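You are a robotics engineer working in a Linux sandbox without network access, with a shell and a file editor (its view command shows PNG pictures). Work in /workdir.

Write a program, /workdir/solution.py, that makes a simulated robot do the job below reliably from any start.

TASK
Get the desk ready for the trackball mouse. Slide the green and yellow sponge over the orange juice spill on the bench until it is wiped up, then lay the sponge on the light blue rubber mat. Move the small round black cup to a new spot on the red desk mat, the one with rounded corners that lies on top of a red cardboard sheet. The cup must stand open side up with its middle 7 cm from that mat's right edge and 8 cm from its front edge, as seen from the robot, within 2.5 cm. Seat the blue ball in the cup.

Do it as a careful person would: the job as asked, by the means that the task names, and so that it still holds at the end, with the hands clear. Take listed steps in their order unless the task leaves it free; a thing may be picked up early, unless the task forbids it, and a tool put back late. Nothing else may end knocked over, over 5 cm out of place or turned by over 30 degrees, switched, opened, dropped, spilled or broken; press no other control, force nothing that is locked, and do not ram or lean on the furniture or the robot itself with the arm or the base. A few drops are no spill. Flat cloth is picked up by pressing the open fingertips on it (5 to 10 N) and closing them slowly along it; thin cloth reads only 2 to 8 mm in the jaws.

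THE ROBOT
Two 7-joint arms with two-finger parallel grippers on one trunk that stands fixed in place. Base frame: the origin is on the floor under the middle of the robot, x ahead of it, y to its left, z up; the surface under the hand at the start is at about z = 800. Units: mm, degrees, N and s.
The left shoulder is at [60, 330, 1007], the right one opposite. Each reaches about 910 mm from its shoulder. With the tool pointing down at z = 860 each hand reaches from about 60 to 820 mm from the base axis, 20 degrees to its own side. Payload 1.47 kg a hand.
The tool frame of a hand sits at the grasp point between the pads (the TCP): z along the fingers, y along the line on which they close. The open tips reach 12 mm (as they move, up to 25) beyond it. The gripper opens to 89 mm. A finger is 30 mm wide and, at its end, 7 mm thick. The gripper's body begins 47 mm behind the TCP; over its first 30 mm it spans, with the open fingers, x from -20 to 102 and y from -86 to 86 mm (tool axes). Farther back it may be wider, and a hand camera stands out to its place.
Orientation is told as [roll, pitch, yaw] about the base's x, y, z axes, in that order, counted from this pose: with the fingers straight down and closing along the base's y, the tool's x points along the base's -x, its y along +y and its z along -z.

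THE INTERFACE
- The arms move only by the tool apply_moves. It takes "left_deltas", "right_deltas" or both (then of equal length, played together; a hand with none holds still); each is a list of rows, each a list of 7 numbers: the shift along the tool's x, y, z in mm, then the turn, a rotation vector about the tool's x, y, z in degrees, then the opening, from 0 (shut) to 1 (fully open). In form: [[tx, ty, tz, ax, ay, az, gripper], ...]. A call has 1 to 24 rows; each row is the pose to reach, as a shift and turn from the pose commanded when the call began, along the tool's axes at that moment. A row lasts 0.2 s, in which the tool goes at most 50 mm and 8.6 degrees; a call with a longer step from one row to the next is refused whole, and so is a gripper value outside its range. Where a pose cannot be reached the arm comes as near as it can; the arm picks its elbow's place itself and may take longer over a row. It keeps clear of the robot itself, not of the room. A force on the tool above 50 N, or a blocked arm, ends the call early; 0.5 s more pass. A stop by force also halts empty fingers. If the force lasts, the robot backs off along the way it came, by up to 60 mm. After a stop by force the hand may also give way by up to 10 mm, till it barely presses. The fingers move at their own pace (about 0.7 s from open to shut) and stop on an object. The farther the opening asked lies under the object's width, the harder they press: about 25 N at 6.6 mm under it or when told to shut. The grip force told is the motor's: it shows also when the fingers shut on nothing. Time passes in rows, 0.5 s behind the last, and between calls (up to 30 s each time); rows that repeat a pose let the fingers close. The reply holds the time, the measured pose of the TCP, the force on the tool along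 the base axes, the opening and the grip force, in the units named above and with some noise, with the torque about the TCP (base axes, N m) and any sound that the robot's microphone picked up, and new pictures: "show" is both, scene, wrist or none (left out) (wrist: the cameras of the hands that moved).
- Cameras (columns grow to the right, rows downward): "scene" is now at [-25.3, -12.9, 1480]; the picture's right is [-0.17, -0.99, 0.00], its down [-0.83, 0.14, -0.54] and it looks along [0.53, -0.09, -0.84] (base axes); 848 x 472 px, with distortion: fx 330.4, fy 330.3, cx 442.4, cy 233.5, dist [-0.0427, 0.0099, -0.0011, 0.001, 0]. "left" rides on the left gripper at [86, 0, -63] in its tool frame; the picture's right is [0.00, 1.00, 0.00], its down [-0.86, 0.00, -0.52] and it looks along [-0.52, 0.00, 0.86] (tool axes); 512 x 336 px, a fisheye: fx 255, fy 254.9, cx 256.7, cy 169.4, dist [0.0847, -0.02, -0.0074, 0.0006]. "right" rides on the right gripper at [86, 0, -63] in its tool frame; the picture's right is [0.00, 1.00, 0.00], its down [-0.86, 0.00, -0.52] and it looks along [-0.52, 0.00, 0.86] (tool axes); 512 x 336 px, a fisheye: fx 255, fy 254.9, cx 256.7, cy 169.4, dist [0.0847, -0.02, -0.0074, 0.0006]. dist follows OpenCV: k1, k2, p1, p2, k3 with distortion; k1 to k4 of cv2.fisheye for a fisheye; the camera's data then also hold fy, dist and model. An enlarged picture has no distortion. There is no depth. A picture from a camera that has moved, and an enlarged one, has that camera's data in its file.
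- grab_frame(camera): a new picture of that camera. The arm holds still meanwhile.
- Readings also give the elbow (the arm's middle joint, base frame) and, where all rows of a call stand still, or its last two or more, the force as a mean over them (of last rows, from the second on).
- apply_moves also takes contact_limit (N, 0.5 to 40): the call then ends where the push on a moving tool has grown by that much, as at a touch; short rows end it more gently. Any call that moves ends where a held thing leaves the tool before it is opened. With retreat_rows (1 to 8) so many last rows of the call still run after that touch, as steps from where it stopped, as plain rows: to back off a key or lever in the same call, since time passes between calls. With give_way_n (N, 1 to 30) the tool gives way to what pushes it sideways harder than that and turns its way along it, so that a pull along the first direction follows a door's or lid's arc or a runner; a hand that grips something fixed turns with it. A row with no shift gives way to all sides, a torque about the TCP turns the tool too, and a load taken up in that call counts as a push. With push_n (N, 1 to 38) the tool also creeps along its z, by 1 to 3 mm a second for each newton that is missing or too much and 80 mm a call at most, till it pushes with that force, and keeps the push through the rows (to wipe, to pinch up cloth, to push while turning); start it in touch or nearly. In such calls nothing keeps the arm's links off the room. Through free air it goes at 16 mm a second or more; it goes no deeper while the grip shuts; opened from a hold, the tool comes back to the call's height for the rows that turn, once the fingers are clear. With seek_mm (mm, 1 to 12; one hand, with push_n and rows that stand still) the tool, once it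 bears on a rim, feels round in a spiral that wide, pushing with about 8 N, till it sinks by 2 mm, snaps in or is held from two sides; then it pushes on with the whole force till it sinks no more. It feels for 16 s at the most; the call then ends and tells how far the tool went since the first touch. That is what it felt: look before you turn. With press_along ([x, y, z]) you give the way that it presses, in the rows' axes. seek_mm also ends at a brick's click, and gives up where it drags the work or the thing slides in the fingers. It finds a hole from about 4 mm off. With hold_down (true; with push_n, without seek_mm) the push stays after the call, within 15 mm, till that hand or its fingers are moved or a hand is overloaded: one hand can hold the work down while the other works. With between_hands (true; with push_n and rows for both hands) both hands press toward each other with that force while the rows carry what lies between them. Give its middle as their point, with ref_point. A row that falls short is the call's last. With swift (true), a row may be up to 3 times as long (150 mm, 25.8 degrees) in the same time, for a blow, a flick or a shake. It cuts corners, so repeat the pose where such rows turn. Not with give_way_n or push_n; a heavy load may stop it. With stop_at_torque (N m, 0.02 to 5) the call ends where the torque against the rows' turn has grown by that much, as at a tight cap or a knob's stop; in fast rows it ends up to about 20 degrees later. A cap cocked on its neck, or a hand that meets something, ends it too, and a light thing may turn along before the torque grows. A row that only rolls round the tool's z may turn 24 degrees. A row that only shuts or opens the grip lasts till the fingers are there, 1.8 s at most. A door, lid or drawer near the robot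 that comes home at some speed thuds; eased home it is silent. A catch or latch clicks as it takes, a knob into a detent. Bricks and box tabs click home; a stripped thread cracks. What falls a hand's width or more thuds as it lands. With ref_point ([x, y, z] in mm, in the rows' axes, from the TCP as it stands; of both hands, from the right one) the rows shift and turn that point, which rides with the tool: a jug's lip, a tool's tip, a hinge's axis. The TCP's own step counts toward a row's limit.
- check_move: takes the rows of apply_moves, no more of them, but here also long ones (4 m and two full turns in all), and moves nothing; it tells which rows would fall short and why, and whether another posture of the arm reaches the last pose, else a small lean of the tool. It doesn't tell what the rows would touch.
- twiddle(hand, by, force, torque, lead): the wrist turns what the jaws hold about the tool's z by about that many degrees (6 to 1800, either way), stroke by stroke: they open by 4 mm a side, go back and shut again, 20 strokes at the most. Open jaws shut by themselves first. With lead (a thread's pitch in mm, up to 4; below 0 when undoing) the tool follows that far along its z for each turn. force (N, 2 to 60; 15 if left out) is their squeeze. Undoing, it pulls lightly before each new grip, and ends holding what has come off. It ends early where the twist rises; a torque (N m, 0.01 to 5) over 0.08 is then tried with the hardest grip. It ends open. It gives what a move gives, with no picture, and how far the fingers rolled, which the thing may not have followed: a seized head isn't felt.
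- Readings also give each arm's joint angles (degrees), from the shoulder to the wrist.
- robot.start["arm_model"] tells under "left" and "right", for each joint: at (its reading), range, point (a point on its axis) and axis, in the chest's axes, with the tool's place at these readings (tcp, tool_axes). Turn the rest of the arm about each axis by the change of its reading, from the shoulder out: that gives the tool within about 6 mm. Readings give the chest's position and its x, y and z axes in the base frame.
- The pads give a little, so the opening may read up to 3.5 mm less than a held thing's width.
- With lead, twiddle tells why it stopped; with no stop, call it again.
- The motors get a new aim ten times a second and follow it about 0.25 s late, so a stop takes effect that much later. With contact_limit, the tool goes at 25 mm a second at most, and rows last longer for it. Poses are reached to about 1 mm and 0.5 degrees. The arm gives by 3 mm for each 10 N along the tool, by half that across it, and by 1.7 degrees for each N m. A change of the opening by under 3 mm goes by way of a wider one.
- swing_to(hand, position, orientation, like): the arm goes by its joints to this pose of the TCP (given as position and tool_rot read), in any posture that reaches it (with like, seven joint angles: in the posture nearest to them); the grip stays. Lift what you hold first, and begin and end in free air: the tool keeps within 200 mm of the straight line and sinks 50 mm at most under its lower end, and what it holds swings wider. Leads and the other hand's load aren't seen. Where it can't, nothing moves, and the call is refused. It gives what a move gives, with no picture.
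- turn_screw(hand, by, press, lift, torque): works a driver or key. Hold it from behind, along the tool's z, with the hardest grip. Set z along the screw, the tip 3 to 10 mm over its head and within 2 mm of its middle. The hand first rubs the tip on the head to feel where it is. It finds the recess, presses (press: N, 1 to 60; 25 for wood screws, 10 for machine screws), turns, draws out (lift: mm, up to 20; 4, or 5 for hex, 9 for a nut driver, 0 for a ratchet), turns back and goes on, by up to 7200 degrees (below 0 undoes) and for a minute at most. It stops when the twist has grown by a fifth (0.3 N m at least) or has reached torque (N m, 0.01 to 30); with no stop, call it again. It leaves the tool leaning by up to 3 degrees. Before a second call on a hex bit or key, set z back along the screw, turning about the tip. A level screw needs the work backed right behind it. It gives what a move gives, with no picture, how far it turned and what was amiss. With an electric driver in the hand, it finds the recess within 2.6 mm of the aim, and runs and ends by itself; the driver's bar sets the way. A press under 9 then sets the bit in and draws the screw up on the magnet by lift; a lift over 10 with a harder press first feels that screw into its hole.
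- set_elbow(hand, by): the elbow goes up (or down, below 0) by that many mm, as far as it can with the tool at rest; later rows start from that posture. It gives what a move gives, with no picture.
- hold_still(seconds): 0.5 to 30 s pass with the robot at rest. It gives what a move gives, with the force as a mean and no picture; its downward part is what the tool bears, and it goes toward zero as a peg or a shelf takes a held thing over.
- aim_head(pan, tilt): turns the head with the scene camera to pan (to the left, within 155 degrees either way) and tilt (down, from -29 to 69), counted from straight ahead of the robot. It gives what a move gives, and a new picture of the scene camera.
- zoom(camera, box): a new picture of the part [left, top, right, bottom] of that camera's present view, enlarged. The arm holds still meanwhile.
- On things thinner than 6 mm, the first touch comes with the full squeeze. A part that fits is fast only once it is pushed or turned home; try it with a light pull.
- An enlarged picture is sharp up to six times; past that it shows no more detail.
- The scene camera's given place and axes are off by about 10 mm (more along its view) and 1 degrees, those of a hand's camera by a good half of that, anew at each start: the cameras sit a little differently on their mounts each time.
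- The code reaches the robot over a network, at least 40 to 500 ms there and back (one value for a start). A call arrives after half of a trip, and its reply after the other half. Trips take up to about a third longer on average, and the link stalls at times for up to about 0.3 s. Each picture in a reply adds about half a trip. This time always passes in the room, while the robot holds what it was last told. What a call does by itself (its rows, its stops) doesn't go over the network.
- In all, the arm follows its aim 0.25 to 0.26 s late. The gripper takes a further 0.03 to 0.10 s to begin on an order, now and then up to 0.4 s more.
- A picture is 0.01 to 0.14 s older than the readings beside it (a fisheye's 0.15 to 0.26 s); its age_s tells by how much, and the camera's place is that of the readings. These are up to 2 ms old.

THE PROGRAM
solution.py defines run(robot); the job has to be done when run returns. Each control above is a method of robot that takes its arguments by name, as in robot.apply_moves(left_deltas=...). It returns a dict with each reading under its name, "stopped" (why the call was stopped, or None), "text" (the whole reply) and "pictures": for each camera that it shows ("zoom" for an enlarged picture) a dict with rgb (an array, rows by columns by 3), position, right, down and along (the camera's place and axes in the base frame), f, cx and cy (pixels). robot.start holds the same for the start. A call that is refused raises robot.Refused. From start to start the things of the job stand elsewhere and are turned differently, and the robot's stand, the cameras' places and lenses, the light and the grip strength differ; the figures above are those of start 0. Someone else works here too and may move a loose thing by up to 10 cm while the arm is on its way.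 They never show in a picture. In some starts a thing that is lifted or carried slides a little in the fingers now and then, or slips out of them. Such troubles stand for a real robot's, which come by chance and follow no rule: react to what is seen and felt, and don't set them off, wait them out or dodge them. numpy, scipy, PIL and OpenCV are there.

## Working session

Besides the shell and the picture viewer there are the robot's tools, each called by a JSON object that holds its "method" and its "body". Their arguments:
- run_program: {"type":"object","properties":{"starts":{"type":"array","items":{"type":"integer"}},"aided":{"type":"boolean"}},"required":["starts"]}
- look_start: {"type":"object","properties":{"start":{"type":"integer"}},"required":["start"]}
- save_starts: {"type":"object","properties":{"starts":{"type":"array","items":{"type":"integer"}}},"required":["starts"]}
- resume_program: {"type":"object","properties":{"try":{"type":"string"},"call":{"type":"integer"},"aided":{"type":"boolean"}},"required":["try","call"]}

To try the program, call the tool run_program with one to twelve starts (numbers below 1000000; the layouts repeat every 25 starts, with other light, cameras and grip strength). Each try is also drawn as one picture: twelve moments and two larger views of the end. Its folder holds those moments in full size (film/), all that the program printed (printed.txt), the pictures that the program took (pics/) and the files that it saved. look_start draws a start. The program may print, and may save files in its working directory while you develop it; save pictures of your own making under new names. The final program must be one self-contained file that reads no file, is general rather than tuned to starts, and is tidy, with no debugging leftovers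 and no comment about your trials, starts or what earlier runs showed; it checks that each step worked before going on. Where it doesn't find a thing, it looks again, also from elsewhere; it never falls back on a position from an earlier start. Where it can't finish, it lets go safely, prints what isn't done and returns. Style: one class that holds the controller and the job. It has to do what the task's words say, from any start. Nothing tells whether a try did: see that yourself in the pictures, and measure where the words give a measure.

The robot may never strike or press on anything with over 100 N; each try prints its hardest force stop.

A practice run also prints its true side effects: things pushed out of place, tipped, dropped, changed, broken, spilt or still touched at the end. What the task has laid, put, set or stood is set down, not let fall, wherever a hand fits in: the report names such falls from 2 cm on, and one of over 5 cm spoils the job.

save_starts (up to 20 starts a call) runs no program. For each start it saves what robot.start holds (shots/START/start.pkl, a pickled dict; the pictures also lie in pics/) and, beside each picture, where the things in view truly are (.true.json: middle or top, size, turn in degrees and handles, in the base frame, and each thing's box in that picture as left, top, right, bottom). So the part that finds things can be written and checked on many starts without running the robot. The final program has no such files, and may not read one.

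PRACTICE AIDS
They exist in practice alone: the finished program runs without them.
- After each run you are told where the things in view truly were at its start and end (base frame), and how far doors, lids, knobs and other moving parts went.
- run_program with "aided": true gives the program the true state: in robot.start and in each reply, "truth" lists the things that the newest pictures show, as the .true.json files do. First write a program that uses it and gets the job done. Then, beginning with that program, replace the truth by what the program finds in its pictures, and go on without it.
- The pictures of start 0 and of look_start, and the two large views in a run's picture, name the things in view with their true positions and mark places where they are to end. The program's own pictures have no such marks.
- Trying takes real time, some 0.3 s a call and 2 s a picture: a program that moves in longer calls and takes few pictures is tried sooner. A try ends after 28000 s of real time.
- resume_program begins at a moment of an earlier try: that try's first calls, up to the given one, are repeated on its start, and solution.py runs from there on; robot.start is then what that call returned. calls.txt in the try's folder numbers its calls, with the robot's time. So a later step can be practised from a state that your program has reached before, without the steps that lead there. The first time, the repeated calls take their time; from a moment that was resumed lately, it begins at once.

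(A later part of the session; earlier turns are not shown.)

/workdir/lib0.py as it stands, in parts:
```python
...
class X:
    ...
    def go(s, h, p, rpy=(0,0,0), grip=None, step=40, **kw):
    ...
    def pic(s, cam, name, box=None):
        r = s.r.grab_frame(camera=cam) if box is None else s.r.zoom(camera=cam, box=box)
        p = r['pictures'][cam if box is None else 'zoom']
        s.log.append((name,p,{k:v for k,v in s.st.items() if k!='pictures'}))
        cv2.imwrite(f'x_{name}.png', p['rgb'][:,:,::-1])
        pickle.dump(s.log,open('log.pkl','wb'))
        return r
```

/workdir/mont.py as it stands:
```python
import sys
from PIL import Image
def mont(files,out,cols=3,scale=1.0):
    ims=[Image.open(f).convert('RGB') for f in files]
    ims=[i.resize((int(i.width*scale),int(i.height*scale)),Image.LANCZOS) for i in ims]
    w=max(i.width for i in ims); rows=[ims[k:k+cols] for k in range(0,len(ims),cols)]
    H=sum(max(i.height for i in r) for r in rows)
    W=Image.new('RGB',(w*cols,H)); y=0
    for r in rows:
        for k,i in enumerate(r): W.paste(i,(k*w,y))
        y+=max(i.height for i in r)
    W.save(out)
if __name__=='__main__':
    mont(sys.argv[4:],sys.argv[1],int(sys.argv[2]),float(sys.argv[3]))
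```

View /workdir/tmp/a.png

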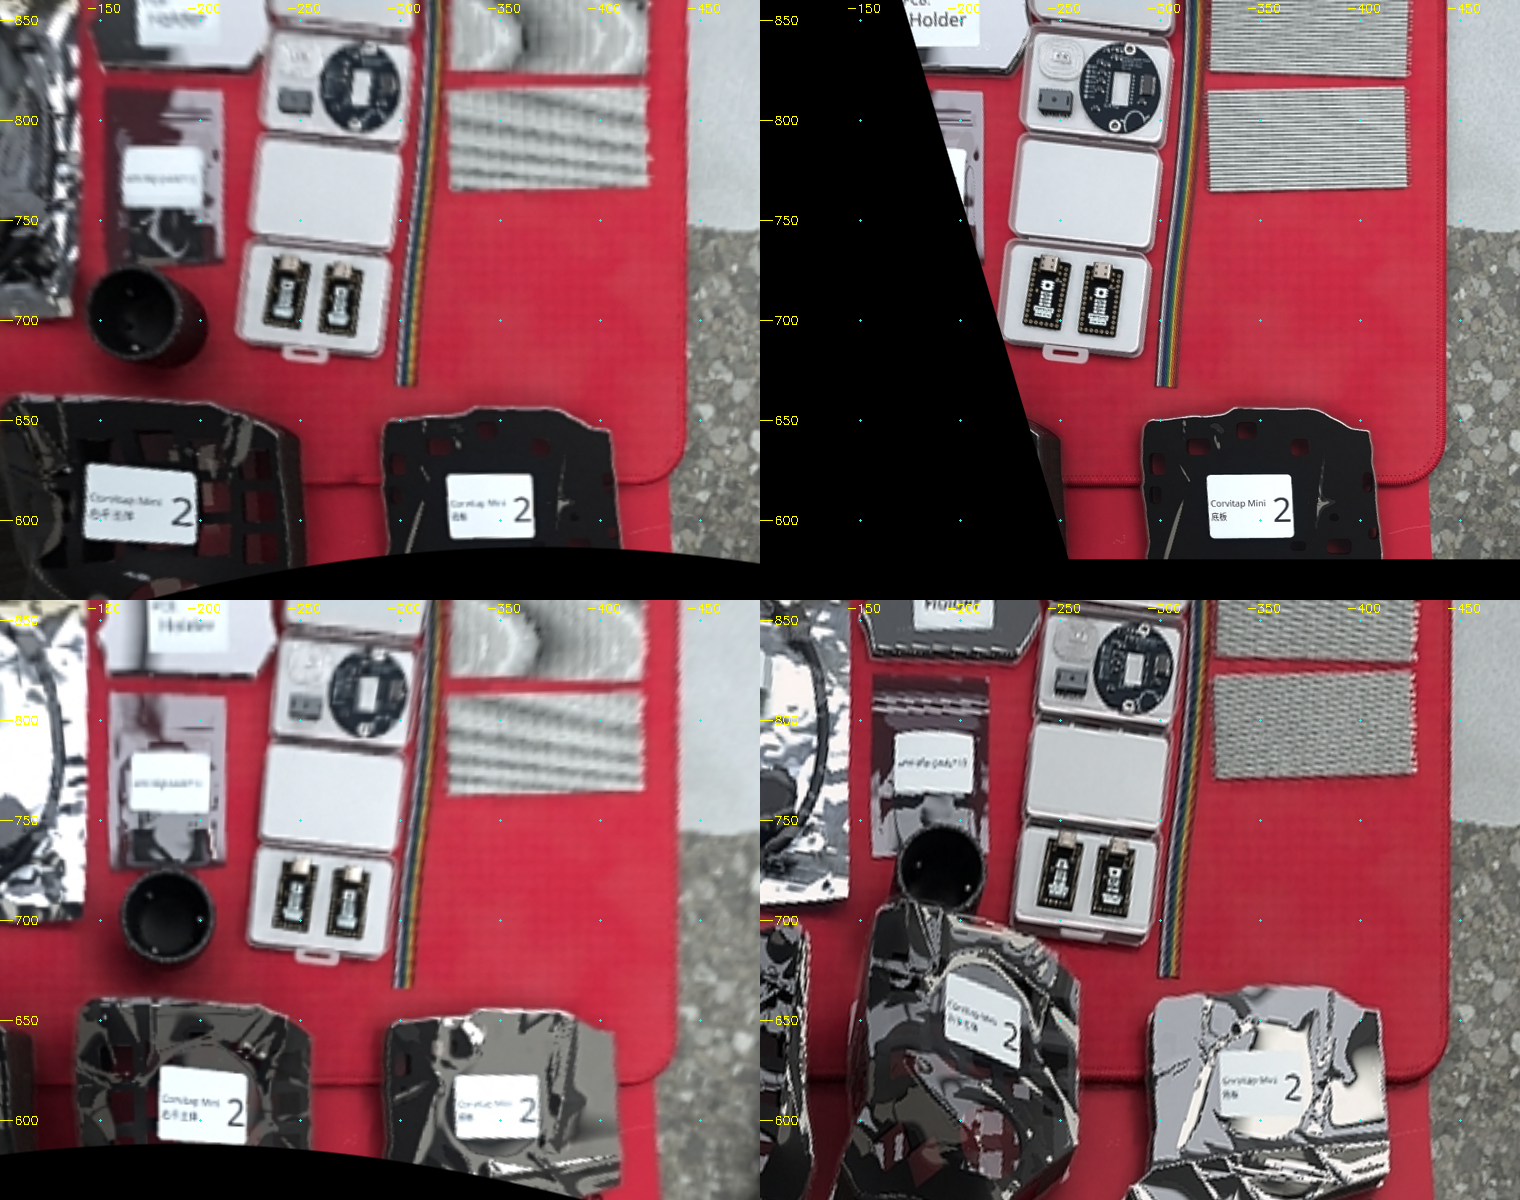

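View /workdir/tmp/b.png

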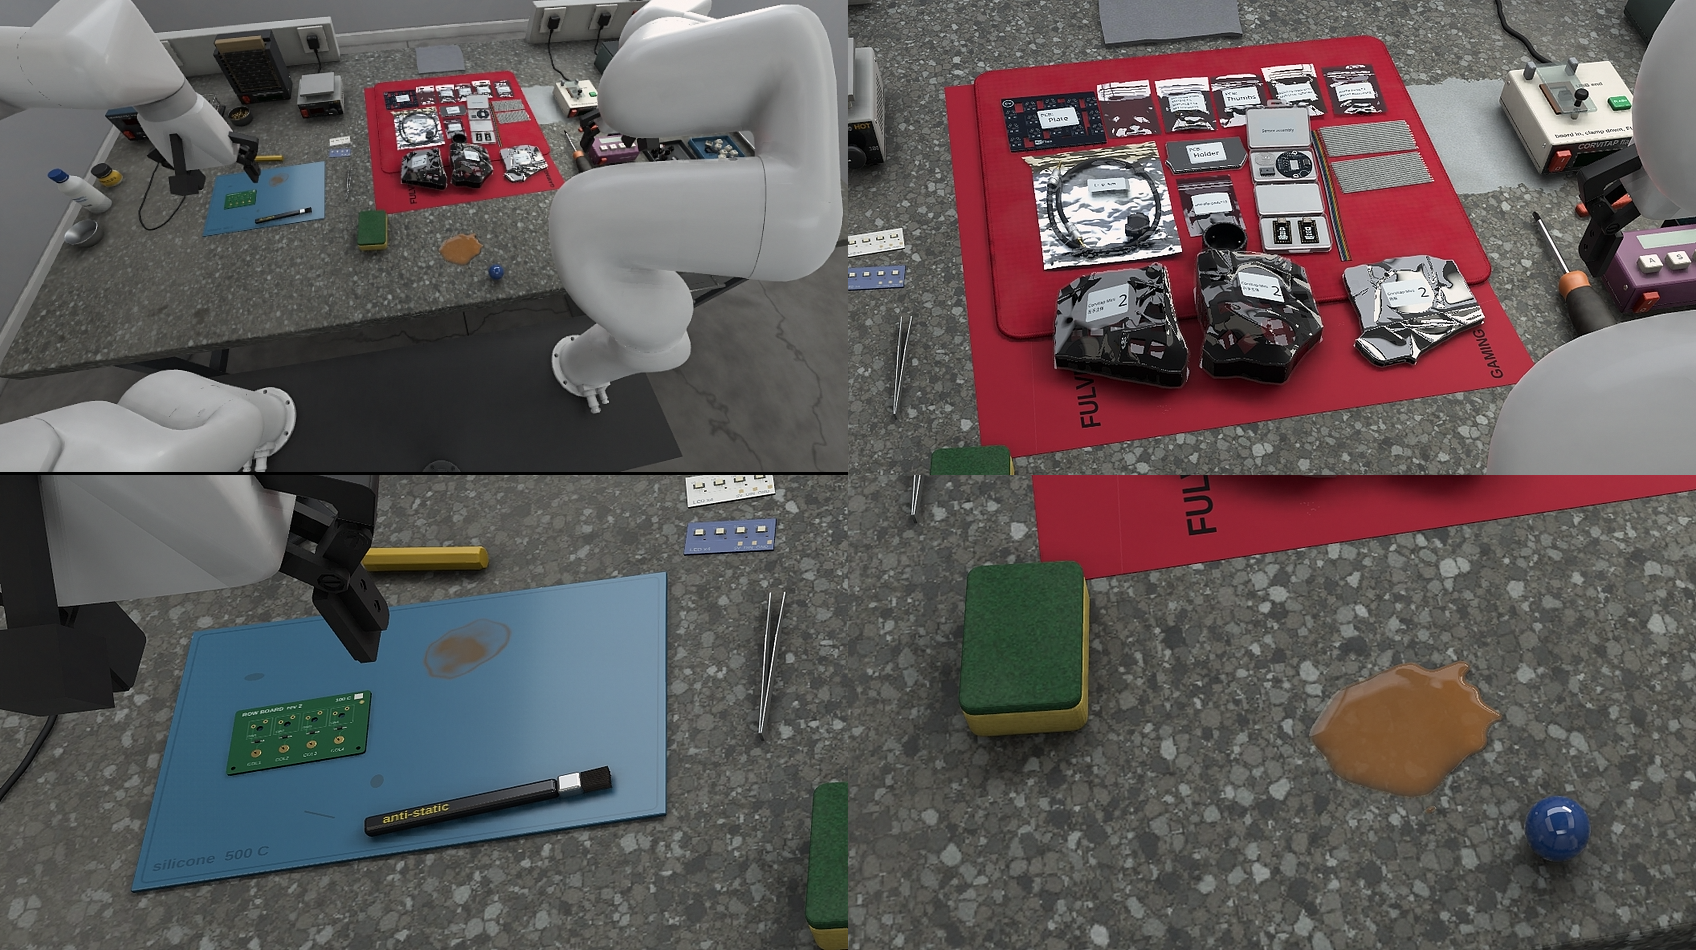

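```bash
cd /workdir; cat > kin.py <<'E'
import numpy as np, pickle
from scipy.spatial.transform import Rotation as Rot
from scipy.optimize import least_squares
DOWN=np.diag([-1.,1,-1])
def fk(m,q):
    R=np.eye(3); t=np.zeros(3); pts=[]
    for a0,p,ax,a in zip(m['at'],m['point'],m['axis'],q):
        p=np.array(p); ax=np.array(ax)/np.linalg.norm(ax)
        pts.append(R@p+t)
        Rj=Rot.from_rotvec(ax*np.radians(a-a0)).as_matrix()
        t=R@(p-Rj@p)+t; R=R@Rj
    return R@np.array(m['tcp'])+t+[0,0,1007], R@np.array(m['tool_axes']).T, np.array(pts)+[0,0,1007]
def ik(m,p,R,q0,j3=0):
    def f(q):
        pp,RR,_=fk(m,q); return np.r_[pp-p,200*Rot.from_matrix(RR@R.T).as_rotvec(),(q[2]-j3)]
    r=least_squares(f,q0); return r.x,np.abs(r.fun).max()
E
python3 - <<'E'
from kin import *
np.set_printoptions(precision=0,suppress=True,linewidth=150)
for s in range(25):
    st=pickle.load(open(f'shots/{s}/start.pkl','rb'))
    print(s,np.array(st['left_joint angles']),np.array(st['right_joint angles']))
st=pickle.load(open(f'shots/0/start.pkl','rb'))
for h,ps in [('left',[(380,330,1020),(330,520,1020),(260,190,830),(340,-100,830),(600,400,840)]),('right',[(380,-330,1020),(330,-520,1020),(233,-281,840),(744,-136,832),(694,-186,832),(700,-375,832),(700,-375,1000)])]:
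    m=st['arm_model'][h]
    for p in ps:
        q,e=ik(m,np.array(p,float),Rot.from_euler('z',180,degrees=True).as_matrix()@DOWN,[0,0,0,100,0,70,0])
        print(h,p,q,round(e,1),fk(m,q)[2][3])
for n,p,s in pickle.load(open('runs/003_start0/log.pkl','rb'))[:9:2]: print(n,s['right_joint angles'])
E
```

```text
0 [  40.  -14.   -2.  116.   -0.   77. -142.] [-90. -26.  75. 113.  26.  76. 156.]
1 [  48.   -9.  -19.  113.   -3.   75. -150.] [  62.  -34.  -24.  122.  -13.   90. -138.]
2 [  61.  -32.  -24.  122.  -12.   88. -139.] [  60.  -23.  -22.  119.   -8.   83. -139.]
3 [  30.    1.    4.  112.   -0.   67. -146.] [  73.  -43.  -42.  127.  -27.   88. -139.]
4 [  50.  -16.  -12.  113.   -3.   83. -141.] [  80.  -33.  -46.  121.  -23.   84. -139.]
5 [  27.   -5.    3.  113.    0.   72. -150.] [  77.  -37.  -43.  120.  -24.   89. -139.]
6 [  39.  -16.  -14.  122.   -4.   73. -154.] [  82.  -30.  -48.  120.  -22.   81. -139.]
7 [  38.  -11.    1.  104.    0.   87. -142.] [  79.  -34.  -46.  123.  -24.   83. -138.]
8 [  39.  -17.  -14.  117.   -4.   79. -154.] [  83.  -27.  -48.  115.  -20.   85. -140.]
9 [  50.  -16.  -12.  115.   -4.   81. -141.] [  79.  -33.  -44.  116.  -22.   90. -140.]
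10 [  61.  -24.  -22.  116.   -9.   87. -139.] [  81.  -30.  -46.  115.  -21.   87. -140.]
11 [  29.   -4.    2.  109.    0.   75. -149.] [  90.  -45.  -52.  112.  -34.   98. -138.]
12 [  52.  -10.  -23.  115.   -4.   74. -149.] [  77.  -37.  -44.  122.  -24.   87. -139.]
13 [  50.  -16.  -11.  112.   -3.   83. -141.] [  79.  -34.  -48.  128.  -25.   78. -138.]
14 [  51.  -17.  -13.  112.   -4.   85. -141.] [  80.  -33.  -48.  126.  -24.   78. -138.]
15 [  40.  -14.  -14.  122.   -3.   71. -153.] [  76.  -41.  -40.  116.  -25.   96. -140.]
16 [  39.  -16.   -2.  114.   -1.   82. -143.] [  73.  -46.  -39.  123.  -27.   96. -139.]
17 [  61.  -22.  -22.  117.   -8.   84. -139.] [  89.  -39.  -64.  120.  -35.   81. -143.]
18 [  47.  -13.   -8.  114.   -2.   80. -140.] [  66.  -37.  -26.  120.  -16.   94. -136.]
19 [  52.  -19.  -14.  118.   -4.   80. -141.] [-64. -38.  50. 124.  28.  84. 155.]
20 [  52.  -20.  -15.  119.   -5.   80. -141.] [  77.  -38.  -41.  116.  -24.   94. -140.]
21 [  53.  -30.  -18.  118.   -9.   91. -142.] [  82.  -28.  -49.  123.  -21.   77. -139.]
22 [  61.  -26.  -22.  116.  -10.   88. -139.] [  63.  -31.  -25.  121.  -13.   88. -138.]
23 [  25.    6.   13.   90.   -1.   84. -142.] [-75. -19.  53. 121.  16.  72. 151.]
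24 [  61.  -32.  -23.  120.  -12.   91. -139.] [  83.  -20.  -50.  115.  -15.   78. -141.]
left (380, 330, 1020) [ -0. -31.  -0. 137.   0.  74.   0.] 0.0 [ -47.  330. 1285.]
left (330, 520, 1020) [-35. -29.  -0. 135.   0.  74. -35.] 0.0 [ -19.  275. 1289.]
left (260, 190, 830) [ 35. -34.   0. 172.   0.  42.  35.] 0.0 [ -37.  398. 1280.]
left (340, -100, 830) [ 57.  18.   0. 117.  -0.  44.  57.] 0.0 [ 138.  210. 1268.]
left (600, 400, 840) [ -7.  23.  -0. 109.  -0.  48.  -7.] 0.0 [ 220.  351. 1257.]
right (380, -330, 1020) [ -0. -31.   0. 137.   0.  74.   0.] 0.0 [ -47. -330. 1285.]
right (330, -520, 1020) [-35. -29.   0. 135.   0.  74. -35.] 0.0 [ -19. -274. 1289.]
right (233, -281, 840) [ 16. -61.  -0. 182.   0.  59.  16.] 0.0 [-161. -393. 1196.]
right (744, -136, 832) [16. 63. -0. 43. -0. 75. 16.] 0.0 [ 333. -252. 1095.]
right (694, -186, 832) [13. 43.  0. 77. -0. 60. 13.] 0.0 [ 293. -277. 1184.]
right (700, -375, 832) [-4. 41.  0. 80. -0. 58. -4.] 0.0 [ 293. -346. 1192.]
right (700, -375, 1000) [-4. 36. -0. 61.  0. 83. -4.] 0.0 [ 276. -345. 1212.]
l_blue [-90.2, -25.8, 74.8, 112.9, 25.7, 75.8, 156.3]
r_goal1z [-153.5, -49.1, 119.4, 58.7, 41.2, 91.5, 158.4]
r_goal2z [-149.3, -50.6, 121.5, 70.6, 42.1, 80.2, 155.9]
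r_cup1z [-141.4, -54.0, 117.1, 49.9, 46.2, 95.3, 175.5]
r_cup2z [-133.8, -57.4, 116.2, 65.8, 49.6, 83.2, 170.8]
```

```bash
cd /workdir; cat runs/003_start0/pics/02[012]_zoom.json; echo; cat runs/003_start0/pics/019_scene.json; echo; cat lib0.py > solution.py; cat >> solution.py <<'E'
def truth(r,name):
    for t in r['truth']:
        if t['name']==name and 'centre' in t: return t
def run(robot):
    x=X(robot)
    sp=truth(robot.start,'sponge')
    x.st=robot.swing_to(hand='left',position=[250,560,1050],orientation=[0,0,-130],like=[-50,-35,0,137,0,80,0])
    print(x.st['text'])
    x.st=robot.swing_to(hand='right',position=[250,-560,1050],orientation=[0,0,130],like=[-50,-35,0,137,0,80,0])
    print(x.st['text'])
    x.st=robot.aim_head(pan=0,tilt=50)
    x.pic('scene','s0')
    for i,(p,rpy) in enumerate([([400,200,980],(0,0,180)),([380,250,940],(0,0,120)),([380,150,940],(0,0,-120)),([330,200,900],(0,-20,180)),([350,200,900],(0,0,90)),([350,200,1000],(0,0,-90))]):
        x.go('left',p,rpy); x.pic('left',f'lc{i}')
    c=np.array(sp['corners']); yaw=np.degrees(np.arctan2(*(c[0]-c[1])[1::-1])); m=np.array(sp['centre'])
    if np.linalg.norm((c[0]-c[1])[:2])<75: yaw+=90
    yaw=(yaw+90)%180+90
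    x.go('left',[m[0],m[1],900],(0,0,yaw)); x.pic('left','sp1')
    x.go('left',[m[0],m[1],830],(0,0,yaw),step=20); x.pic('left','sp2')
    for g in [0.68,0.62,0.56,0.5]:
        x.st=robot.apply_moves(left_deltas=[[0,0,0,0,0,0,g]]*2); print(g,x.st['left_grip_width'],x.st['left_grasp_force'],x.st['left_wrist_force'])
    x.grip['left']=0.5
    x.pic('left','sp3')
    x.go('left',[m[0],m[1],850],(0,0,yaw),step=10); r=x.pic('left','sp4'); print(truth(r,'sponge'))
    x.pic('scene','sp4s',[330,200,530,320])
    x.go('left',[400,0,850],(0,0,180),step=25); x.pic('left','sp5')
    x.go('left',[400,0,815],(0,0,180),step=3,contact_limit=5); r=x.pic('left','sp6'); print(truth(r,'sponge'))
    x.st=robot.hold_still(seconds=0.5); print(x.st['left_wrist_force'],x.st['left_position'])
    z=x.st['left_position'][2]
    x.go('left',[345,-30,z],(0,0,180),step=10,push_n=6)
    z=x.st['left_position'][2]
    x.go('left',[345,-110,z],(0,0,180),step=10,push_n=6); r=x.pic('left','w1'); print(truth(r,'sponge'))
    x.pic('scene','w1s',[380,200,580,320])
    x.go('left',[345,-110,850],(0,0,180),step=10)
    x.go('left',[380,60,900],(0,0,180),step=20)
    x.pic('left','w2'); x.pic('scene','w2s',[380,200,580,320])
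E
```

```text
{"position": [-25.3, -12.9, 1480.0], "right": [-0.1661, -0.9861, 0.0], "down": [-0.8301, 0.1398, -0.5398], "along": [0.5323, -0.0897, -0.8418], "f": 964.0, "cx": 327.1, "cy": 514.7, "age_s": 0.104}{"position": [-25.3, -12.9, 1480.0], "right": [-0.1661, -0.9861, 0.0], "down": [-0.8301, 0.1398, -0.5398], "along": [0.5323, -0.0897, -0.8418], "f": 1391.1, "cx": 1165.3, "cy": 403.1, "age_s": 0.094}{"position": [-25.3, -12.9, 1480.0], "right": [-0.1661, -0.9861, 0.0], "down": [-0.8301, 0.1398, -0.5398], "along": [0.5323, -0.0896, -0.8418], "f": 1419.0, "cx": 478.1, "cy": 187.7, "age_s": 0.113}
{"position": [-25.3, -12.9, 1480.0], "right": [-0.1662, -0.9861, 0.0], "down": [-0.8301, 0.1399, -0.5398], "along": [0.5323, -0.0897, -0.8418], "f": 330.4, "cx": 442.4, "cy": 233.5, "fy": 330.3, "dist": [-0.0427, 0.0099, -0.0011, 0.001, 0], "model": "radial", "age_s": 0.095}
```

{"method": "run_program", "body": {"starts": [0], "aided": true}}

```text
start 0: the program crashed; ended at 1095 s after 1018 calls; force stops 0; side effects: sponge was laid on the spill, not wiped over it; picture: runs/004_start0/film.png
truly, at the start (base frame, mm): sponge middle [429.0, 78.0, 816.0]; silicone mat middle [590.0, 350.0, 801.0], turned -89.0 degrees; trackball cup middle [694.0, -186.0, 816.0], turned -90.0 degrees; red desk mat top [825.0, -200.0, 805.0], turned -90.0 degrees; trackball middle [272.0, -186.0, 817.0], turned -116.0 degrees; wrapped base plate middle [590.0, -348.0, 809.0], turned -90.0 degrees; wrapped right keyboard case middle [588.0, -196.0, 828.0], turned -90.0 degrees; cross screwdriver middle [600.0, -510.0, 815.0], turned -2.0 degrees; cable middle [679.0, -305.0, 805.0], turned to 0.0 degrees (shut -55.0, open 55.0); test key a middle [576.0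, -568.0, 844.0], slid to -0.0 (shut 0.0, open 4.0); key tester switch middle [550.0, -562.0, 821.0], turned to -12.0 degrees (shut -12.0, open 12.0); cable middle [708.0, -307.0, 805.0], turned to 0.0 degrees (shut -55.0, open 55.0); controller board middle [705.0, -274.0, 813.0], turned -97.0 degrees; controller box middle [703.0, -261.0, 810.0], turned -96.0 degrees; test key s middle [576.0, -596.0, 844.0], slid to -0.0 (shut 0.0, open 4.0); controller board middle [709.0, -248.0, 813.0], turned -99.0 degrees
truly, at the end (base frame, mm): sponge middle [429.0, 78.0, 816.0]; silicone mat middle [590.0, 350.0, 801.0], turned -89.0 degrees; trackball cup middle [694.0, -186.0, 816.0], turned -90.0 degrees; red desk mat top [825.0, -200.0, 805.0], turned -90.0 degrees; trackball middle [272.0, -186.0, 817.0], turned -116.0 degrees; trackball cup top [694.0, -186.0, 808.0], turned -90.0 degrees; board brush middle [515.0, 300.0, 807.0], turned -84.0 degrees; pair of tweezers middle [600.0, 138.0, 804.0], turned -6.0 degrees; leg middle [592.0, 133.0, 804.0], turned to -0.0 degrees (shut 0.0, open 4.0); key tester switch middle [550.0, -562.0, 821.0], turned to -12.0 degrees (shut -12.0, open 12.0); test key a middle [576.0, -568.0, 844.0], slid to -0.0 (shut 0.0, open 4.0); wrapped left keyboard case middle [594.0, -64.0, 827.0], turned -90.0 degrees; test key s middle [576.0, -596.0, 844.0], slid to -0.0 (shut 0.0, open 4.0); test key d middle [576.0, -624.0, 844.0], slid to -0.0 (shut 0.0, open 4.0); test key f middle [576.0, -652.0, 844.0], slid to -0.0 (shut 0.0, open 4.0); green row board middle [590.0, 420.0, 805.0], turned -87.0 degrees
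truly, parts that move: cable turns from -55 (shut) to 55 (open) degrees: 0 at the start, 0 to 0 on the way, 0 at the end; test key a slides from 0 (shut) to 4 (open) mm: -0 at the start, -0 to -0 on the way, -0 at the end; key tester switch turns from -12 (shut) to 12 (open) degrees: -12 at the start, -12 to -12 on the way, -12 at the end; cable turns from -55 (shut) to 55 (open) degrees: 0 at the start, 0 to 0 on the way, 0 at the end; test key s slides from 0 (shut) to 4 (open) mm: -0 at the start, -0 to -0 on the way, -0 at the end; test key d slides from 0 (shut) to 4 (open) mm: -0 at the start, -0 to -0 on the way, -0 at the end; test key f slides from 0 (shut) to 4 (open) mm: -0 at the start, -0 to -0 on the way, -0 at the end; leg turns from 0 (shut) to 4 (open) degrees: -0 at the start, -0 to -0 on the way, -0 at the end
most recent call last):
  File "<frozen runpy>", line 203, in _run_module_as_main
  File "<frozen runpy>", line 88, in _run_code
  File "solution.py", line 54, in run
    x.go('left',[400,0,815],(0,0,180),step=3,contact_limit=5); r=x.pic('left','sp6'); print(truth(r,'sponge'))
    ~~~~^^^^^^^^^^^^^^^^^^^^^^^^^^^^^^^^^^^^^^^^^^^^^^^^^^^^^
  File "solution.py", line 18, in go
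    if n>24 and not s.st['stopped']: return s.go(h,p,rpy,grip,step,**kw)
                                            ~~~~^^^^^^^^^^^^^^^^^^^^^^^^
  File "solution.py", line 18, in go
    if n>24 and not s.st['stopped']: return s.go(h,p,rpy,grip,step,**kw)
                                            ~~~~^^^^^^^^^^^^^^^^^^^^^^^^
  File "solution.py", line 18, in go
    if n>24 and not s.st['stopped']: return s.go(h,p,rpy,grip,step,**kw)
                                            ~~~~^^^^^^^^^^^^^^^^^^^^^^^^
  [Previous line repeated 985 more times]
  File "solution.py", line 17, in go
    s.st = s.r.apply_moves(**{h+'_deltas':rows}, **kw)
           ~~~~~~~~~~~~~~~^^^^^^^^^^^^^^^^^^^^^^^^^^^^
    ~~~~~~~~~^^^^^^^^^^^^^^^^^^^^^^^^^^^^^^^^^^^^^^^^^^^^^^^^^^^^^^^^^^^^^^^^^^^^^^^^^^^^^^^^^^^^
    for chunk in iterable:
                 ^^^^^^^^
    yield from _iterencode_dict(o, _current_indent_level)
    yield from chunks
    yield from chunks
    yield from chunks
    yield buf + _floatstr(value)
                ~~~~~~~~~^^^^^^^
RecursionError: maximum recursion depth exceeded
```

```bash
cd /workdir; head -75 runs/004_start0/printed.txt | grep -v -E 'chest|torque|wrist_f|grasp_f|head pan' | cut -c1-260; cd runs/004_start0; python3 ../../mont.py ../../tmp/a.png 3 1 x_lc?.png x_sp[1-5].png;  python3 ../../mont.py ../../tmp/b.png 2 1 x_s0.png x_sp4s.png
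```

```text
time_s: 3.6
left_position: [249.6, 560.1, 1049.7]
left_tool_rot: [0.0, -0.2, -130.0]
left_grip_width: 89.0
left_joint angles: [-49.7, -35.5, -0.6, 134.9, -0.4, 80.9, -0.1]
left_elbow: [-22.8, 235.0, 1275.3]
right_position: [513.9, -355.4, 1013.8]
right_tool_rot: [0.0, 0.0, 0.0]
right_grip_width: 88.5
right_joint angles: [-90.2, -25.8, 74.8, 112.9, 25.7, 75.8, 156.3]
right_elbow: [112.5, -215.2, 1275.2]
time_s: 7.6
left_position: [250.1, 559.9, 1050.0]
left_tool_rot: [-0.1, -0.2, -130.2]
left_grip_width: 89.0
left_joint angles: [-49.6, -35.5, -0.6, 134.8, -0.4, 80.9, -0.2]
left_elbow: [-22.8, 235.0, 1275.3]
right_position: [250.3, -560.1, 1049.7]
right_tool_rot: [0.0, 0.1, 130.0]
right_grip_width: 88.5
right_joint angles: [-50.2, -35.7, -0.2, 135.1, -0.1, 80.5, -0.3]
right_elbow: [-22.5, -234.8, 1275.7]
left -> [400, 200, 980] (0, 0, 180) at [401.2, 201.4, 979.2] [-0.2, -0.2, -180.0] F [-0.9, 0.5, -0.2] w 89.0 0.0 None t 12.2 el [-15.1, 262.7, 1286.2]
left -> [380, 250, 940] (0, 0, 120) at [380.2, 249.1, 940.0] [-0.1, 0.5, 120.0] F [0.3, -0.8, -0.7] w 89.0 0.0 None t 14.9 el [-31.9, 295.4, 1286.1]
left -> [380, 150, 940] (0, 0, -120) at [381.1, 150.7, 939.8] [0.0, 0.1, -119.6] F [0.4, -0.5, 0.7] w 89.0 0.1 None t 19.2 el [-30.5, 222.8, 1269.6]
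left -> [330, 200, 900] (0, -20, 180) at [328.9, 199.3, 900.1] [-0.1, -19.9, 179.8] F [0.2, -0.3, 0.7] w 89.0 0.1 None t 21.9 el [28.6, 277.0, 1300.2]
left -> [350, 200, 900] (0, 0, 90) at [350.1, 200.0, 901.1] [-0.1, -0.2, 90.0] F [0.0, 0.1, 0.1] w 89.0 0.0 None t 25.5 el [-39.7, 297.3, 1286.3]
left -> [350, 200, 1000] (0, 0, -90) at [351.3, 200.1, 998.6] [-0.4, -0.4, -89.8] F [-0.2, -0.6, 0.3] w 89.0 0.1 None t 31.2 el [304.7, 494.9, 975.3]
left -> [np.float64(429.0), np.float64(78.0), 900] (0, 0, np.float64(174.86362150757228)) at [356.5, 189.3, 991.1] [-0.2, -0.2, -98.7] F [-0.1, 0.0, -0.7] w 89.0 0.1 None t 32.8 el [331.9, 410.2, 920.0]
left -> [np.float64(429.0), np.float64(78.0), 830] (0, 0, np.float64(174.86362150757228)) at [355.7, 188.6, 991.8] [-0.3, 0.1, -99.2] F [-0.4, 0.5, -0.3] w 89.0 0.1 None t 34.1 el [335.0, 406.6, 920.4]
0.68 60.7 0.1 [-0.2, 0.4, -0.1]
0.62 55.0 0.1 [0.3, 0.6, -0.3]
0.56 50.1 0.1 [0.6, -0.3, -0.2]
0.5 44.6 0.0 [0.5, 0.4, -0.1]
left -> [np.float64(429.0), np.float64(78.0), 850] (0, 0, np.float64(174.86362150757228)) at [355.8, 187.3, 991.7] [-0.3, 0.5, -99.6] F [0.5, -0.5, -0.9] w 44.6 0.0 None t 41.4 el [333.2, 407.9, 922.3]
{'name': 'sponge', 'centre': [429.0, 78.0, 816.0], 'corners': [[476.0, 104.0, 803.0], [387.0, 112.0, 803.0], [382.0, 52.0, 803.0], [471.0, 44.0, 817.0]], 'top_z': 832.0}
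left -> [400, 0, 850] (0, 0, 180) at [356.0, 186.3, 991.1] [-0.3, 0.3, -100.0] F [0.6, 0.7, 0.6] w 44.6 0.1 None t 43.1 el [335.3, 405.5, 921.9]
Traceback (most recent call last):
  File "solution.py", line 54, in run
    x.go('left',[400,0,815],(0,0,180),step=3,contact_limit=5); r=x.pic('left','sp6'); print(truth(r,'sponge'))
    ~~~~^^^^^^^^^^^^^^^^^^^^^^^^^^^^^^^^^^^^^^^^^^^^^^^^^^^^^
  File "solution.py", line 18, in go
    if n>24 and not s.st['stopped']: return s.go(h,p,rpy,grip,step,**kw)
                                            ~~~~^^^^^^^^^^^^^^^^^^^^^^^^
  File "solution.py", line 18, in go
    if n>24 and not s.st['stopped']: return s.go(h,p,rpy,grip,step,**kw)
                                            ~~~~^^^^^^^^^^^^^^^^^^^^^^^^
  File "solution.py", line 18, in go
    if n>24 and not s.st['stopped']: return s.go(h,p,rpy,grip,step,**kw)
                                            ~~~~^^^^^^^^^^^^^^^^^^^^^^^^
  File "solution.py", line 17, in go
    s.st = s.r.apply_moves(**{h+'_deltas':rows}, **kw)
```

View /workdir/tmp/a.png

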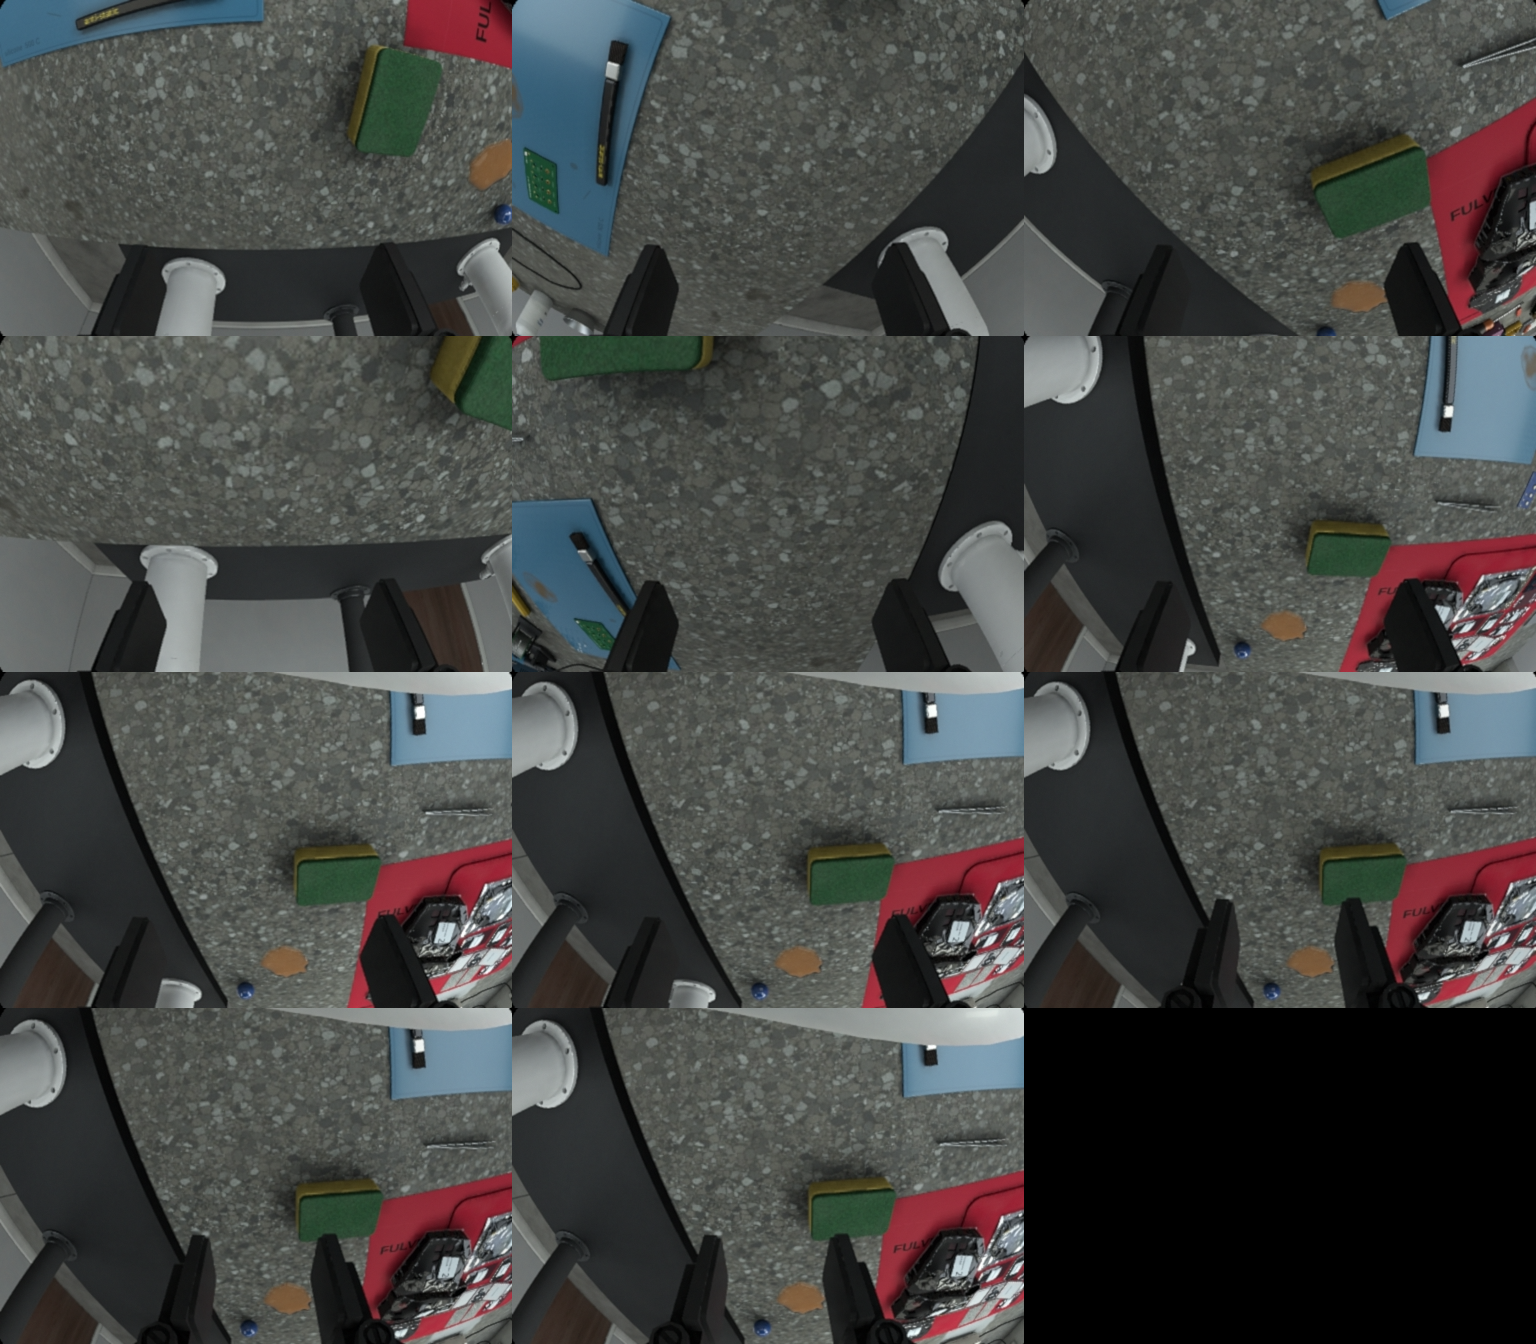

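View /workdir/tmp/b.png

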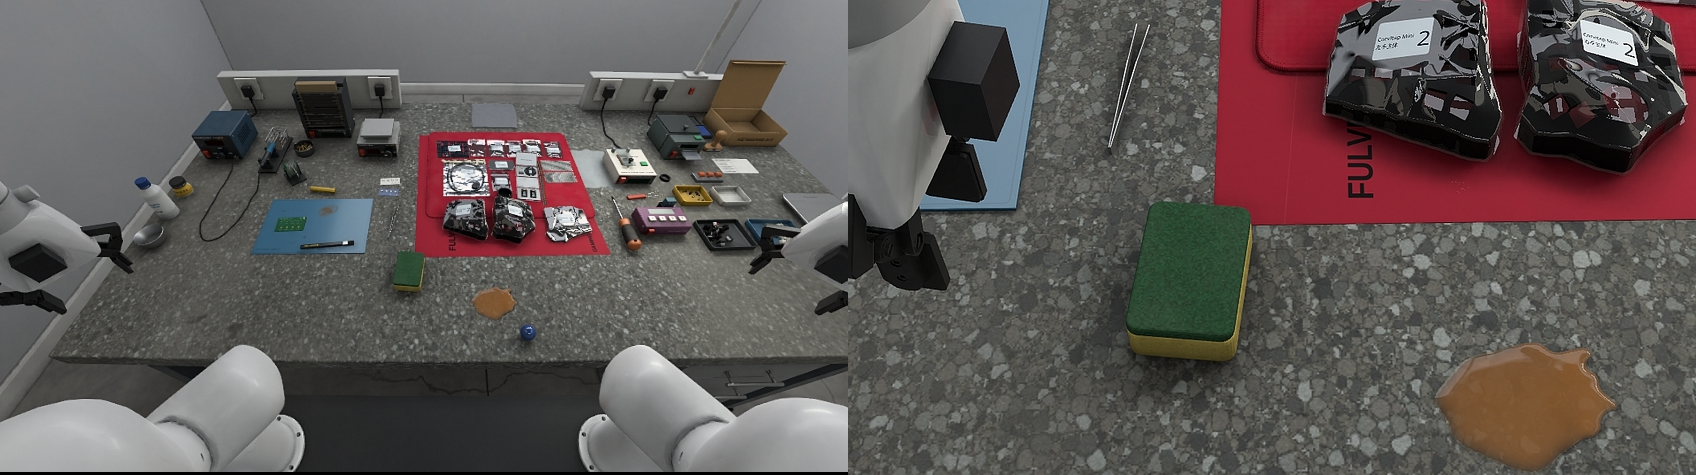

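```bash
cd /workdir; cp runs/004_start0/log.pkl tmp/cal0.pkl; cat > lib0.py <<'E'
import numpy as np, cv2, pickle, json
from scipy.spatial.transform import Rotation as Rot
DOWN = np.diag([-1.0, 1.0, -1.0])
def rot_of(rpy): return Rot.from_euler('xyz', rpy, degrees=True).as_matrix() @ DOWN
def ori(yaw,lean): return Rot.from_euler('ZY',[yaw,lean],degrees=True).as_matrix()@DOWN
class X:
    def __init__(s, robot):
        s.r = robot; s.st = robot.start; s.grip = {'left':1.0,'right':1.0}; s.n=0; s.log=[]
    def pose(s, h):
        return np.array(s.st[h+'_position'], float), rot_of(s.st[h+'_tool_rot'])
    def go(s, h, p, yaw=180, lean=0, grip=None, step=40, **kw):
        p0,R0 = s.pose(h); _,l0,y0=s.st[h+'_tool_rot']; y0%=360
        d = R0.T@(np.array(p,float)-p0)
        n = int(max(1,np.ceil(np.linalg.norm(d)/step), np.ceil(np.hypot(yaw-y0,lean-l0)/7.5)))
        n=min(n,24)
        if grip is not None: s.grip[h]=grip
        rows=[]
        for i in range(1,n+1):
            f=i/n; rv=Rot.from_matrix(R0.T@ori(y0+(yaw-y0)*f,l0+(lean-l0)*f)).as_rotvec(degrees=True)
            rows.append([*map(float,d*f),*map(float,rv),s.grip[h]])
        s.st = s.r.apply_moves(**{h+'_deltas':rows}, **kw)
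        print(h,'->',np.round(p,1),round(yaw),lean,'at',s.st[h+'_position'],s.st[h+'_tool_rot'],'F',s.st[h+'_wrist_force'],'w',s.st[h+'_grip_width'],s.st[h+'_grasp_force'],(s.st['stopped'] or '')[:70],'t',s.st['time_s'],'J',np.round(s.st[h+'_joint angles']))
        return s.st
    def pic(s, cam, name, box=None):
        r = s.r.grab_frame(camera=cam) if box is None else s.r.zoom(camera=cam, box=box)
        p = r['pictures'][cam if box is None else 'zoom']
        s.log.append((name,p,{**{k:v for k,v in s.st.items() if k!='pictures'},'truth':r.get('truth')}))
        cv2.imwrite(f'x_{name}.png', p['rgb'][:,:,::-1])
        pickle.dump(s.log,open('log.pkl','wb'))
        return r
def truth(r,name):
    for t in r['truth']:
        if t['name']==name and 'centre' in t: return t
E
cat lib0.py > solution.py; cat >> solution.py <<'E'
def run(robot):
    x=X(robot)
    sp=truth(robot.start,'sponge')
    x.st=robot.swing_to(hand='left',position=[250,560,1050],orientation=[0,0,-130],like=[-50,-35,0,137,0,80,0])
    x.st=robot.swing_to(hand='right',position=[250,-560,1050],orientation=[0,0,130],like=[-50,-35,0,137,0,80,0])
    x.st=robot.aim_head(pan=0,tilt=50)
    c=np.array(sp['corners']); yaw=np.degrees(np.arctan2(*(c[0]-c[1])[1::-1])); m=np.array(sp['centre'])
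    if np.linalg.norm((c[0]-c[1])[:2])<75: yaw+=90
    yaw=(yaw+90)%180+90
    x.go('left',[m[0],m[1],900],yaw); x.pic('left','sp1')
    x.go('left',[m[0],m[1],830],yaw,step=20); x.pic('left','sp2')
    for g in [0.68,0.62,0.56,0.5]:
        x.st=robot.apply_moves(left_deltas=[[0,0,0,0,0,0,g]]*2); print(g,x.st['left_grip_width'],x.st['left_grasp_force'],x.st['left_wrist_force'])
    x.grip['left']=0.5
    x.pic('left','sp3')
    x.go('left',[m[0],m[1],850],yaw,step=10); r=x.pic('left','sp4'); print(truth(r,'sponge'))
    x.pic('scene','sp4s',[350,220,550,340])
    x.go('left',[400,10,850],180,step=25); x.pic('left','sp5')
    x.go('left',[400,10,815],180,step=3,contact_limit=5); r=x.pic('left','sp6'); print(truth(r,'sponge'))
    x.st=robot.hold_still(seconds=0.5); print(x.st['left_wrist_force'],x.st['left_position'])
    z=x.st['left_position'][2]
    x.go('left',[360,-30,z],180,step=10,push_n=6)
    z=x.st['left_position'][2]
    x.go('left',[360,-110,z],180,step=10,push_n=6); r=x.pic('left','w1'); print(truth(r,'sponge'))
    x.pic('scene','w1s',[400,230,600,350])
    x.go('left',[360,-110,850],180,step=10)
    x.go('left',[380,60,880],180,step=20)
    x.pic('left','w2'); x.pic('scene','w2s',[400,230,600,350])
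E
```

```text
(no output)
```

{"method": "run_program", "body": {"starts": [0], "aided": true}}

```text
start 0: the program ran to its end; ended at 42 s after 28 calls; force stops 0; side effects: sponge is still touched; picture: runs/005_start0/film.png
truly, at the start (base frame, mm): sponge middle [429.0, 78.0, 816.0]; silicone mat middle [590.0, 350.0, 801.0], turned -89.0 degrees; trackball cup middle [694.0, -186.0, 816.0], turned -90.0 degrees; red desk mat top [825.0, -200.0, 805.0], turned -90.0 degrees; trackball middle [272.0, -186.0, 817.0], turned -116.0 degrees; wrapped base plate middle [590.0, -348.0, 809.0], turned -90.0 degrees; wrapped right keyboard case middle [588.0, -196.0, 828.0], turned -90.0 degrees; cross screwdriver middle [600.0, -510.0, 815.0], turned -2.0 degrees; cable middle [679.0, -305.0, 805.0], turned to 0.0 degrees (shut -55.0, open 55.0); test key a middle [576.0, -568.0, 844.0], slid to -0.0 (shut 0.0, open 4.0); key tester switch middle [550.0, -562.0, 821.0], turned to -12.0 degrees (shut -12.0, open 12.0); cable middle [708.0, -307.0, 805.0], turned to 0.0 degrees (shut -55.0, open 55.0); controller board middle [705.0, -274.0, 813.0], turned -97.0 degrees; controller box middle [703.0, -261.0, 810.0], turned -96.0 degrees; test key s middle [576.0, -596.0, 844.0], slid to -0.0 (shut 0.0, open 4.0); controller board middle [709.0, -248.0, 813.0], turned -99.0 degrees
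truly, at the end (base frame, mm): sponge middle [380.0, 58.0, 860.0]; silicone mat middle [590.0, 350.0, 801.0], turned -89.0 degrees; trackball cup middle [694.0, -186.0, 816.0], turned -90.0 degrees; red desk mat top [825.0, -200.0, 805.0], turned -90.0 degrees; trackball middle [272.0, -186.0, 817.0], turned -116.0 degrees; trackball cup top [694.0, -186.0, 808.0], turned -90.0 degrees; leg middle [592.0, 133.0, 804.0], turned to -0.0 degrees (shut 0.0, open 4.0); pair of tweezers middle [600.0, 138.0, 804.0], turned -6.0 degrees; wrapped left keyboard case middle [594.0, -64.0, 827.0], turned -90.0 degrees; board brush middle [515.0, 300.0, 807.0], turned -84.0 degrees; wrapped right keyboard case middle [588.0, -196.0, 828.0], turned -90.0 degrees; led board middle [720.0, 160.0, 802.0], turned -95.0 degrees; key tester switch middle [550.0, -562.0, 821.0], turned to -12.0 degrees (shut -12.0, open 12.0); test key a middle [576.0, -568.0, 844.0], slid to -0.0 (shut 0.0, open 4.0); test key s middle [576.0, -596.0, 844.0], slid to -0.0 (shut 0.0, open 4.0); test key d middle [576.0, -624.0, 844.0], slid to -0.0 (shut 0.0, open 4.0)
truly, parts that move: cable turns from -55 (shut) to 55 (open) degrees: 0 at the start, 0 to 0 on the way, 0 at the end; test key a slides from 0 (shut) to 4 (open) mm: -0 at the start, -0 to -0 on the way, -0 at the end; key tester switch turns from -12 (shut) to 12 (open) degrees: -12 at the start, -12 to -12 on the way, -12 at the end; cable turns from -55 (shut) to 55 (open) degrees: 0 at the start, 0 to 0 on the way, 0 at the end; test key s slides from 0 (shut) to 4 (open) mm: -0 at the start, -0 to -0 on the way, -0 at the end; test key d slides from 0 (shut) to 4 (open) mm: -0 at the start, -0 to -0 on the way, -0 at the end; test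 key f slides from 0 (shut) to 4 (open) mm: -0 at the start, -0 to -0 on the way, -0 at the end; leg turns from 0 (shut) to 4 (open) degrees: -0 at the start, -0 to -0 on the way, -0 at the end
left -> [429.  78. 900.] 175 0 at [431.8, 81.0, 899.9] [0.1, 0.3, 175.3] F [-0.7, 0.3, -0.3] w 89.0 0.0  t 13.3 J [-25.   1.  59. 128.  -1.  51.  30.]
left -> [429.  78. 830.] 175 0 at [428.9, 76.0, 830.3] [-0.4, -0.1, 174.7] F [0.3, -0.8, -0.7] w 89.0 0.0  t 16.1 J [-21.  14.  56. 131. -18.  42.  43.]
0.68 60.5 3.0 [-0.5, -0.7, 1.9]
0.62 55.0 6.0 [-0.7, 0.3, 2.0]
0.56 51.2 6.3 [0.4, 0.4, 3.7]
0.5 46.6 8.5 [-1.1, 0.3, 3.4]
left -> [429.  78. 850.] 175 0 at [428.0, 79.4, 849.1] [0.1, 0.1, 174.8] F [0.4, -0.1, -0.4] w 45.9 7.1  t 24.8 J [-24.  10.  59. 132. -12.  44.  38.]
{'name': 'sponge', 'centre': [428.0, 79.0, 829.0], 'corners': [[474.0, 106.0, 817.0], [388.0, 114.0, 816.0], [382.0, 52.0, 817.0], [468.0, 44.0, 818.0]], 'top_z': 847.0}
left -> [400  10 850] 180 0 at [398.8, 9.7, 850.5] [0.2, 0.0, 179.8] F [-0.2, 0.0, 0.3] w 45.9 7.3  t 27.0 J [-12.  15.  56. 127. -18.  46.  56.]
left -> [400  10 815] 180 0 at [401.4, 9.5, 833.6] [0.2, 0.0, 179.8] F [-1.4, 0.4, 2.6] w 45.9 8.1 stopped in row 9 (left hand): the force on the tool changed by as much t 29.9 J [ -9.  18.  54. 127. -21.  44.  58.]
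{'name': 'sponge', 'centre': [401.0, 10.0, 816.0], 'corners': [[444.0, -21.0, 804.0], [445.0, 40.0, 803.0], [357.0, 40.0, 803.0], [357.0, -21.0, 804.0]], 'top_z': 832.0}
[0.0, 0.1, 2.9] [401.4, 9.9, 833.4]
left -> [360.  -30.  833.4] 180 0 at [361.1, -28.7, 831.5] [0.0, -0.1, 180.0] F [1.9, 1.3, 3.8] w 46.4 8.8  t 33.5 J [ -2.  19.  54. 127. -22.  44.  66.]
left -> [ 360.  -110.   831.5] 180 0 at [359.0, -109.2, 830.5] [-0.1, -0.2, 179.9] F [1.0, 3.1, 6.3] w 46.4 8.4  t 36.0 J [ 13.  30.  47. 111. -28.  51.  75.]
{'name': 'sponge', 'centre': [359.0, -108.0, 816.0], 'corners': [[402.0, -139.0, 829.0], [403.0, -78.0, 804.0], [315.0, -77.0, 804.0], [315.0, -139.0, 828.0]], 'top_z': 832.0}
left -> [ 360 -110  850] 180 0 at [358.6, -110.5, 848.3] [0.4, -0.1, 179.8] F [0.0, 0.4, 0.4] w 46.3 6.9  t 38.0 J [ 12.  28.  48. 111. -26.  52.  74.]
left -> [380  60 880] 180 0 at [379.9, 58.0, 879.6] [0.0, 0.0, -179.6] F [0.3, -0.3, -0.3] w 45.7 7.0  t 41.3 J [-13.  -4.  53. 135.   5.  47.  37.]
```

```bash
cd /workdir; cd runs/005_start0; python3 ../../mont.py ../../tmp/a.png 3 1 x_sp[1-6].png x_w1.png x_w2.png;  python3 ../../mont.py ../../tmp/b.png 2 1 x_sp4s.png x_w1s.png x_w2s.png
```

```text
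(no output)
```

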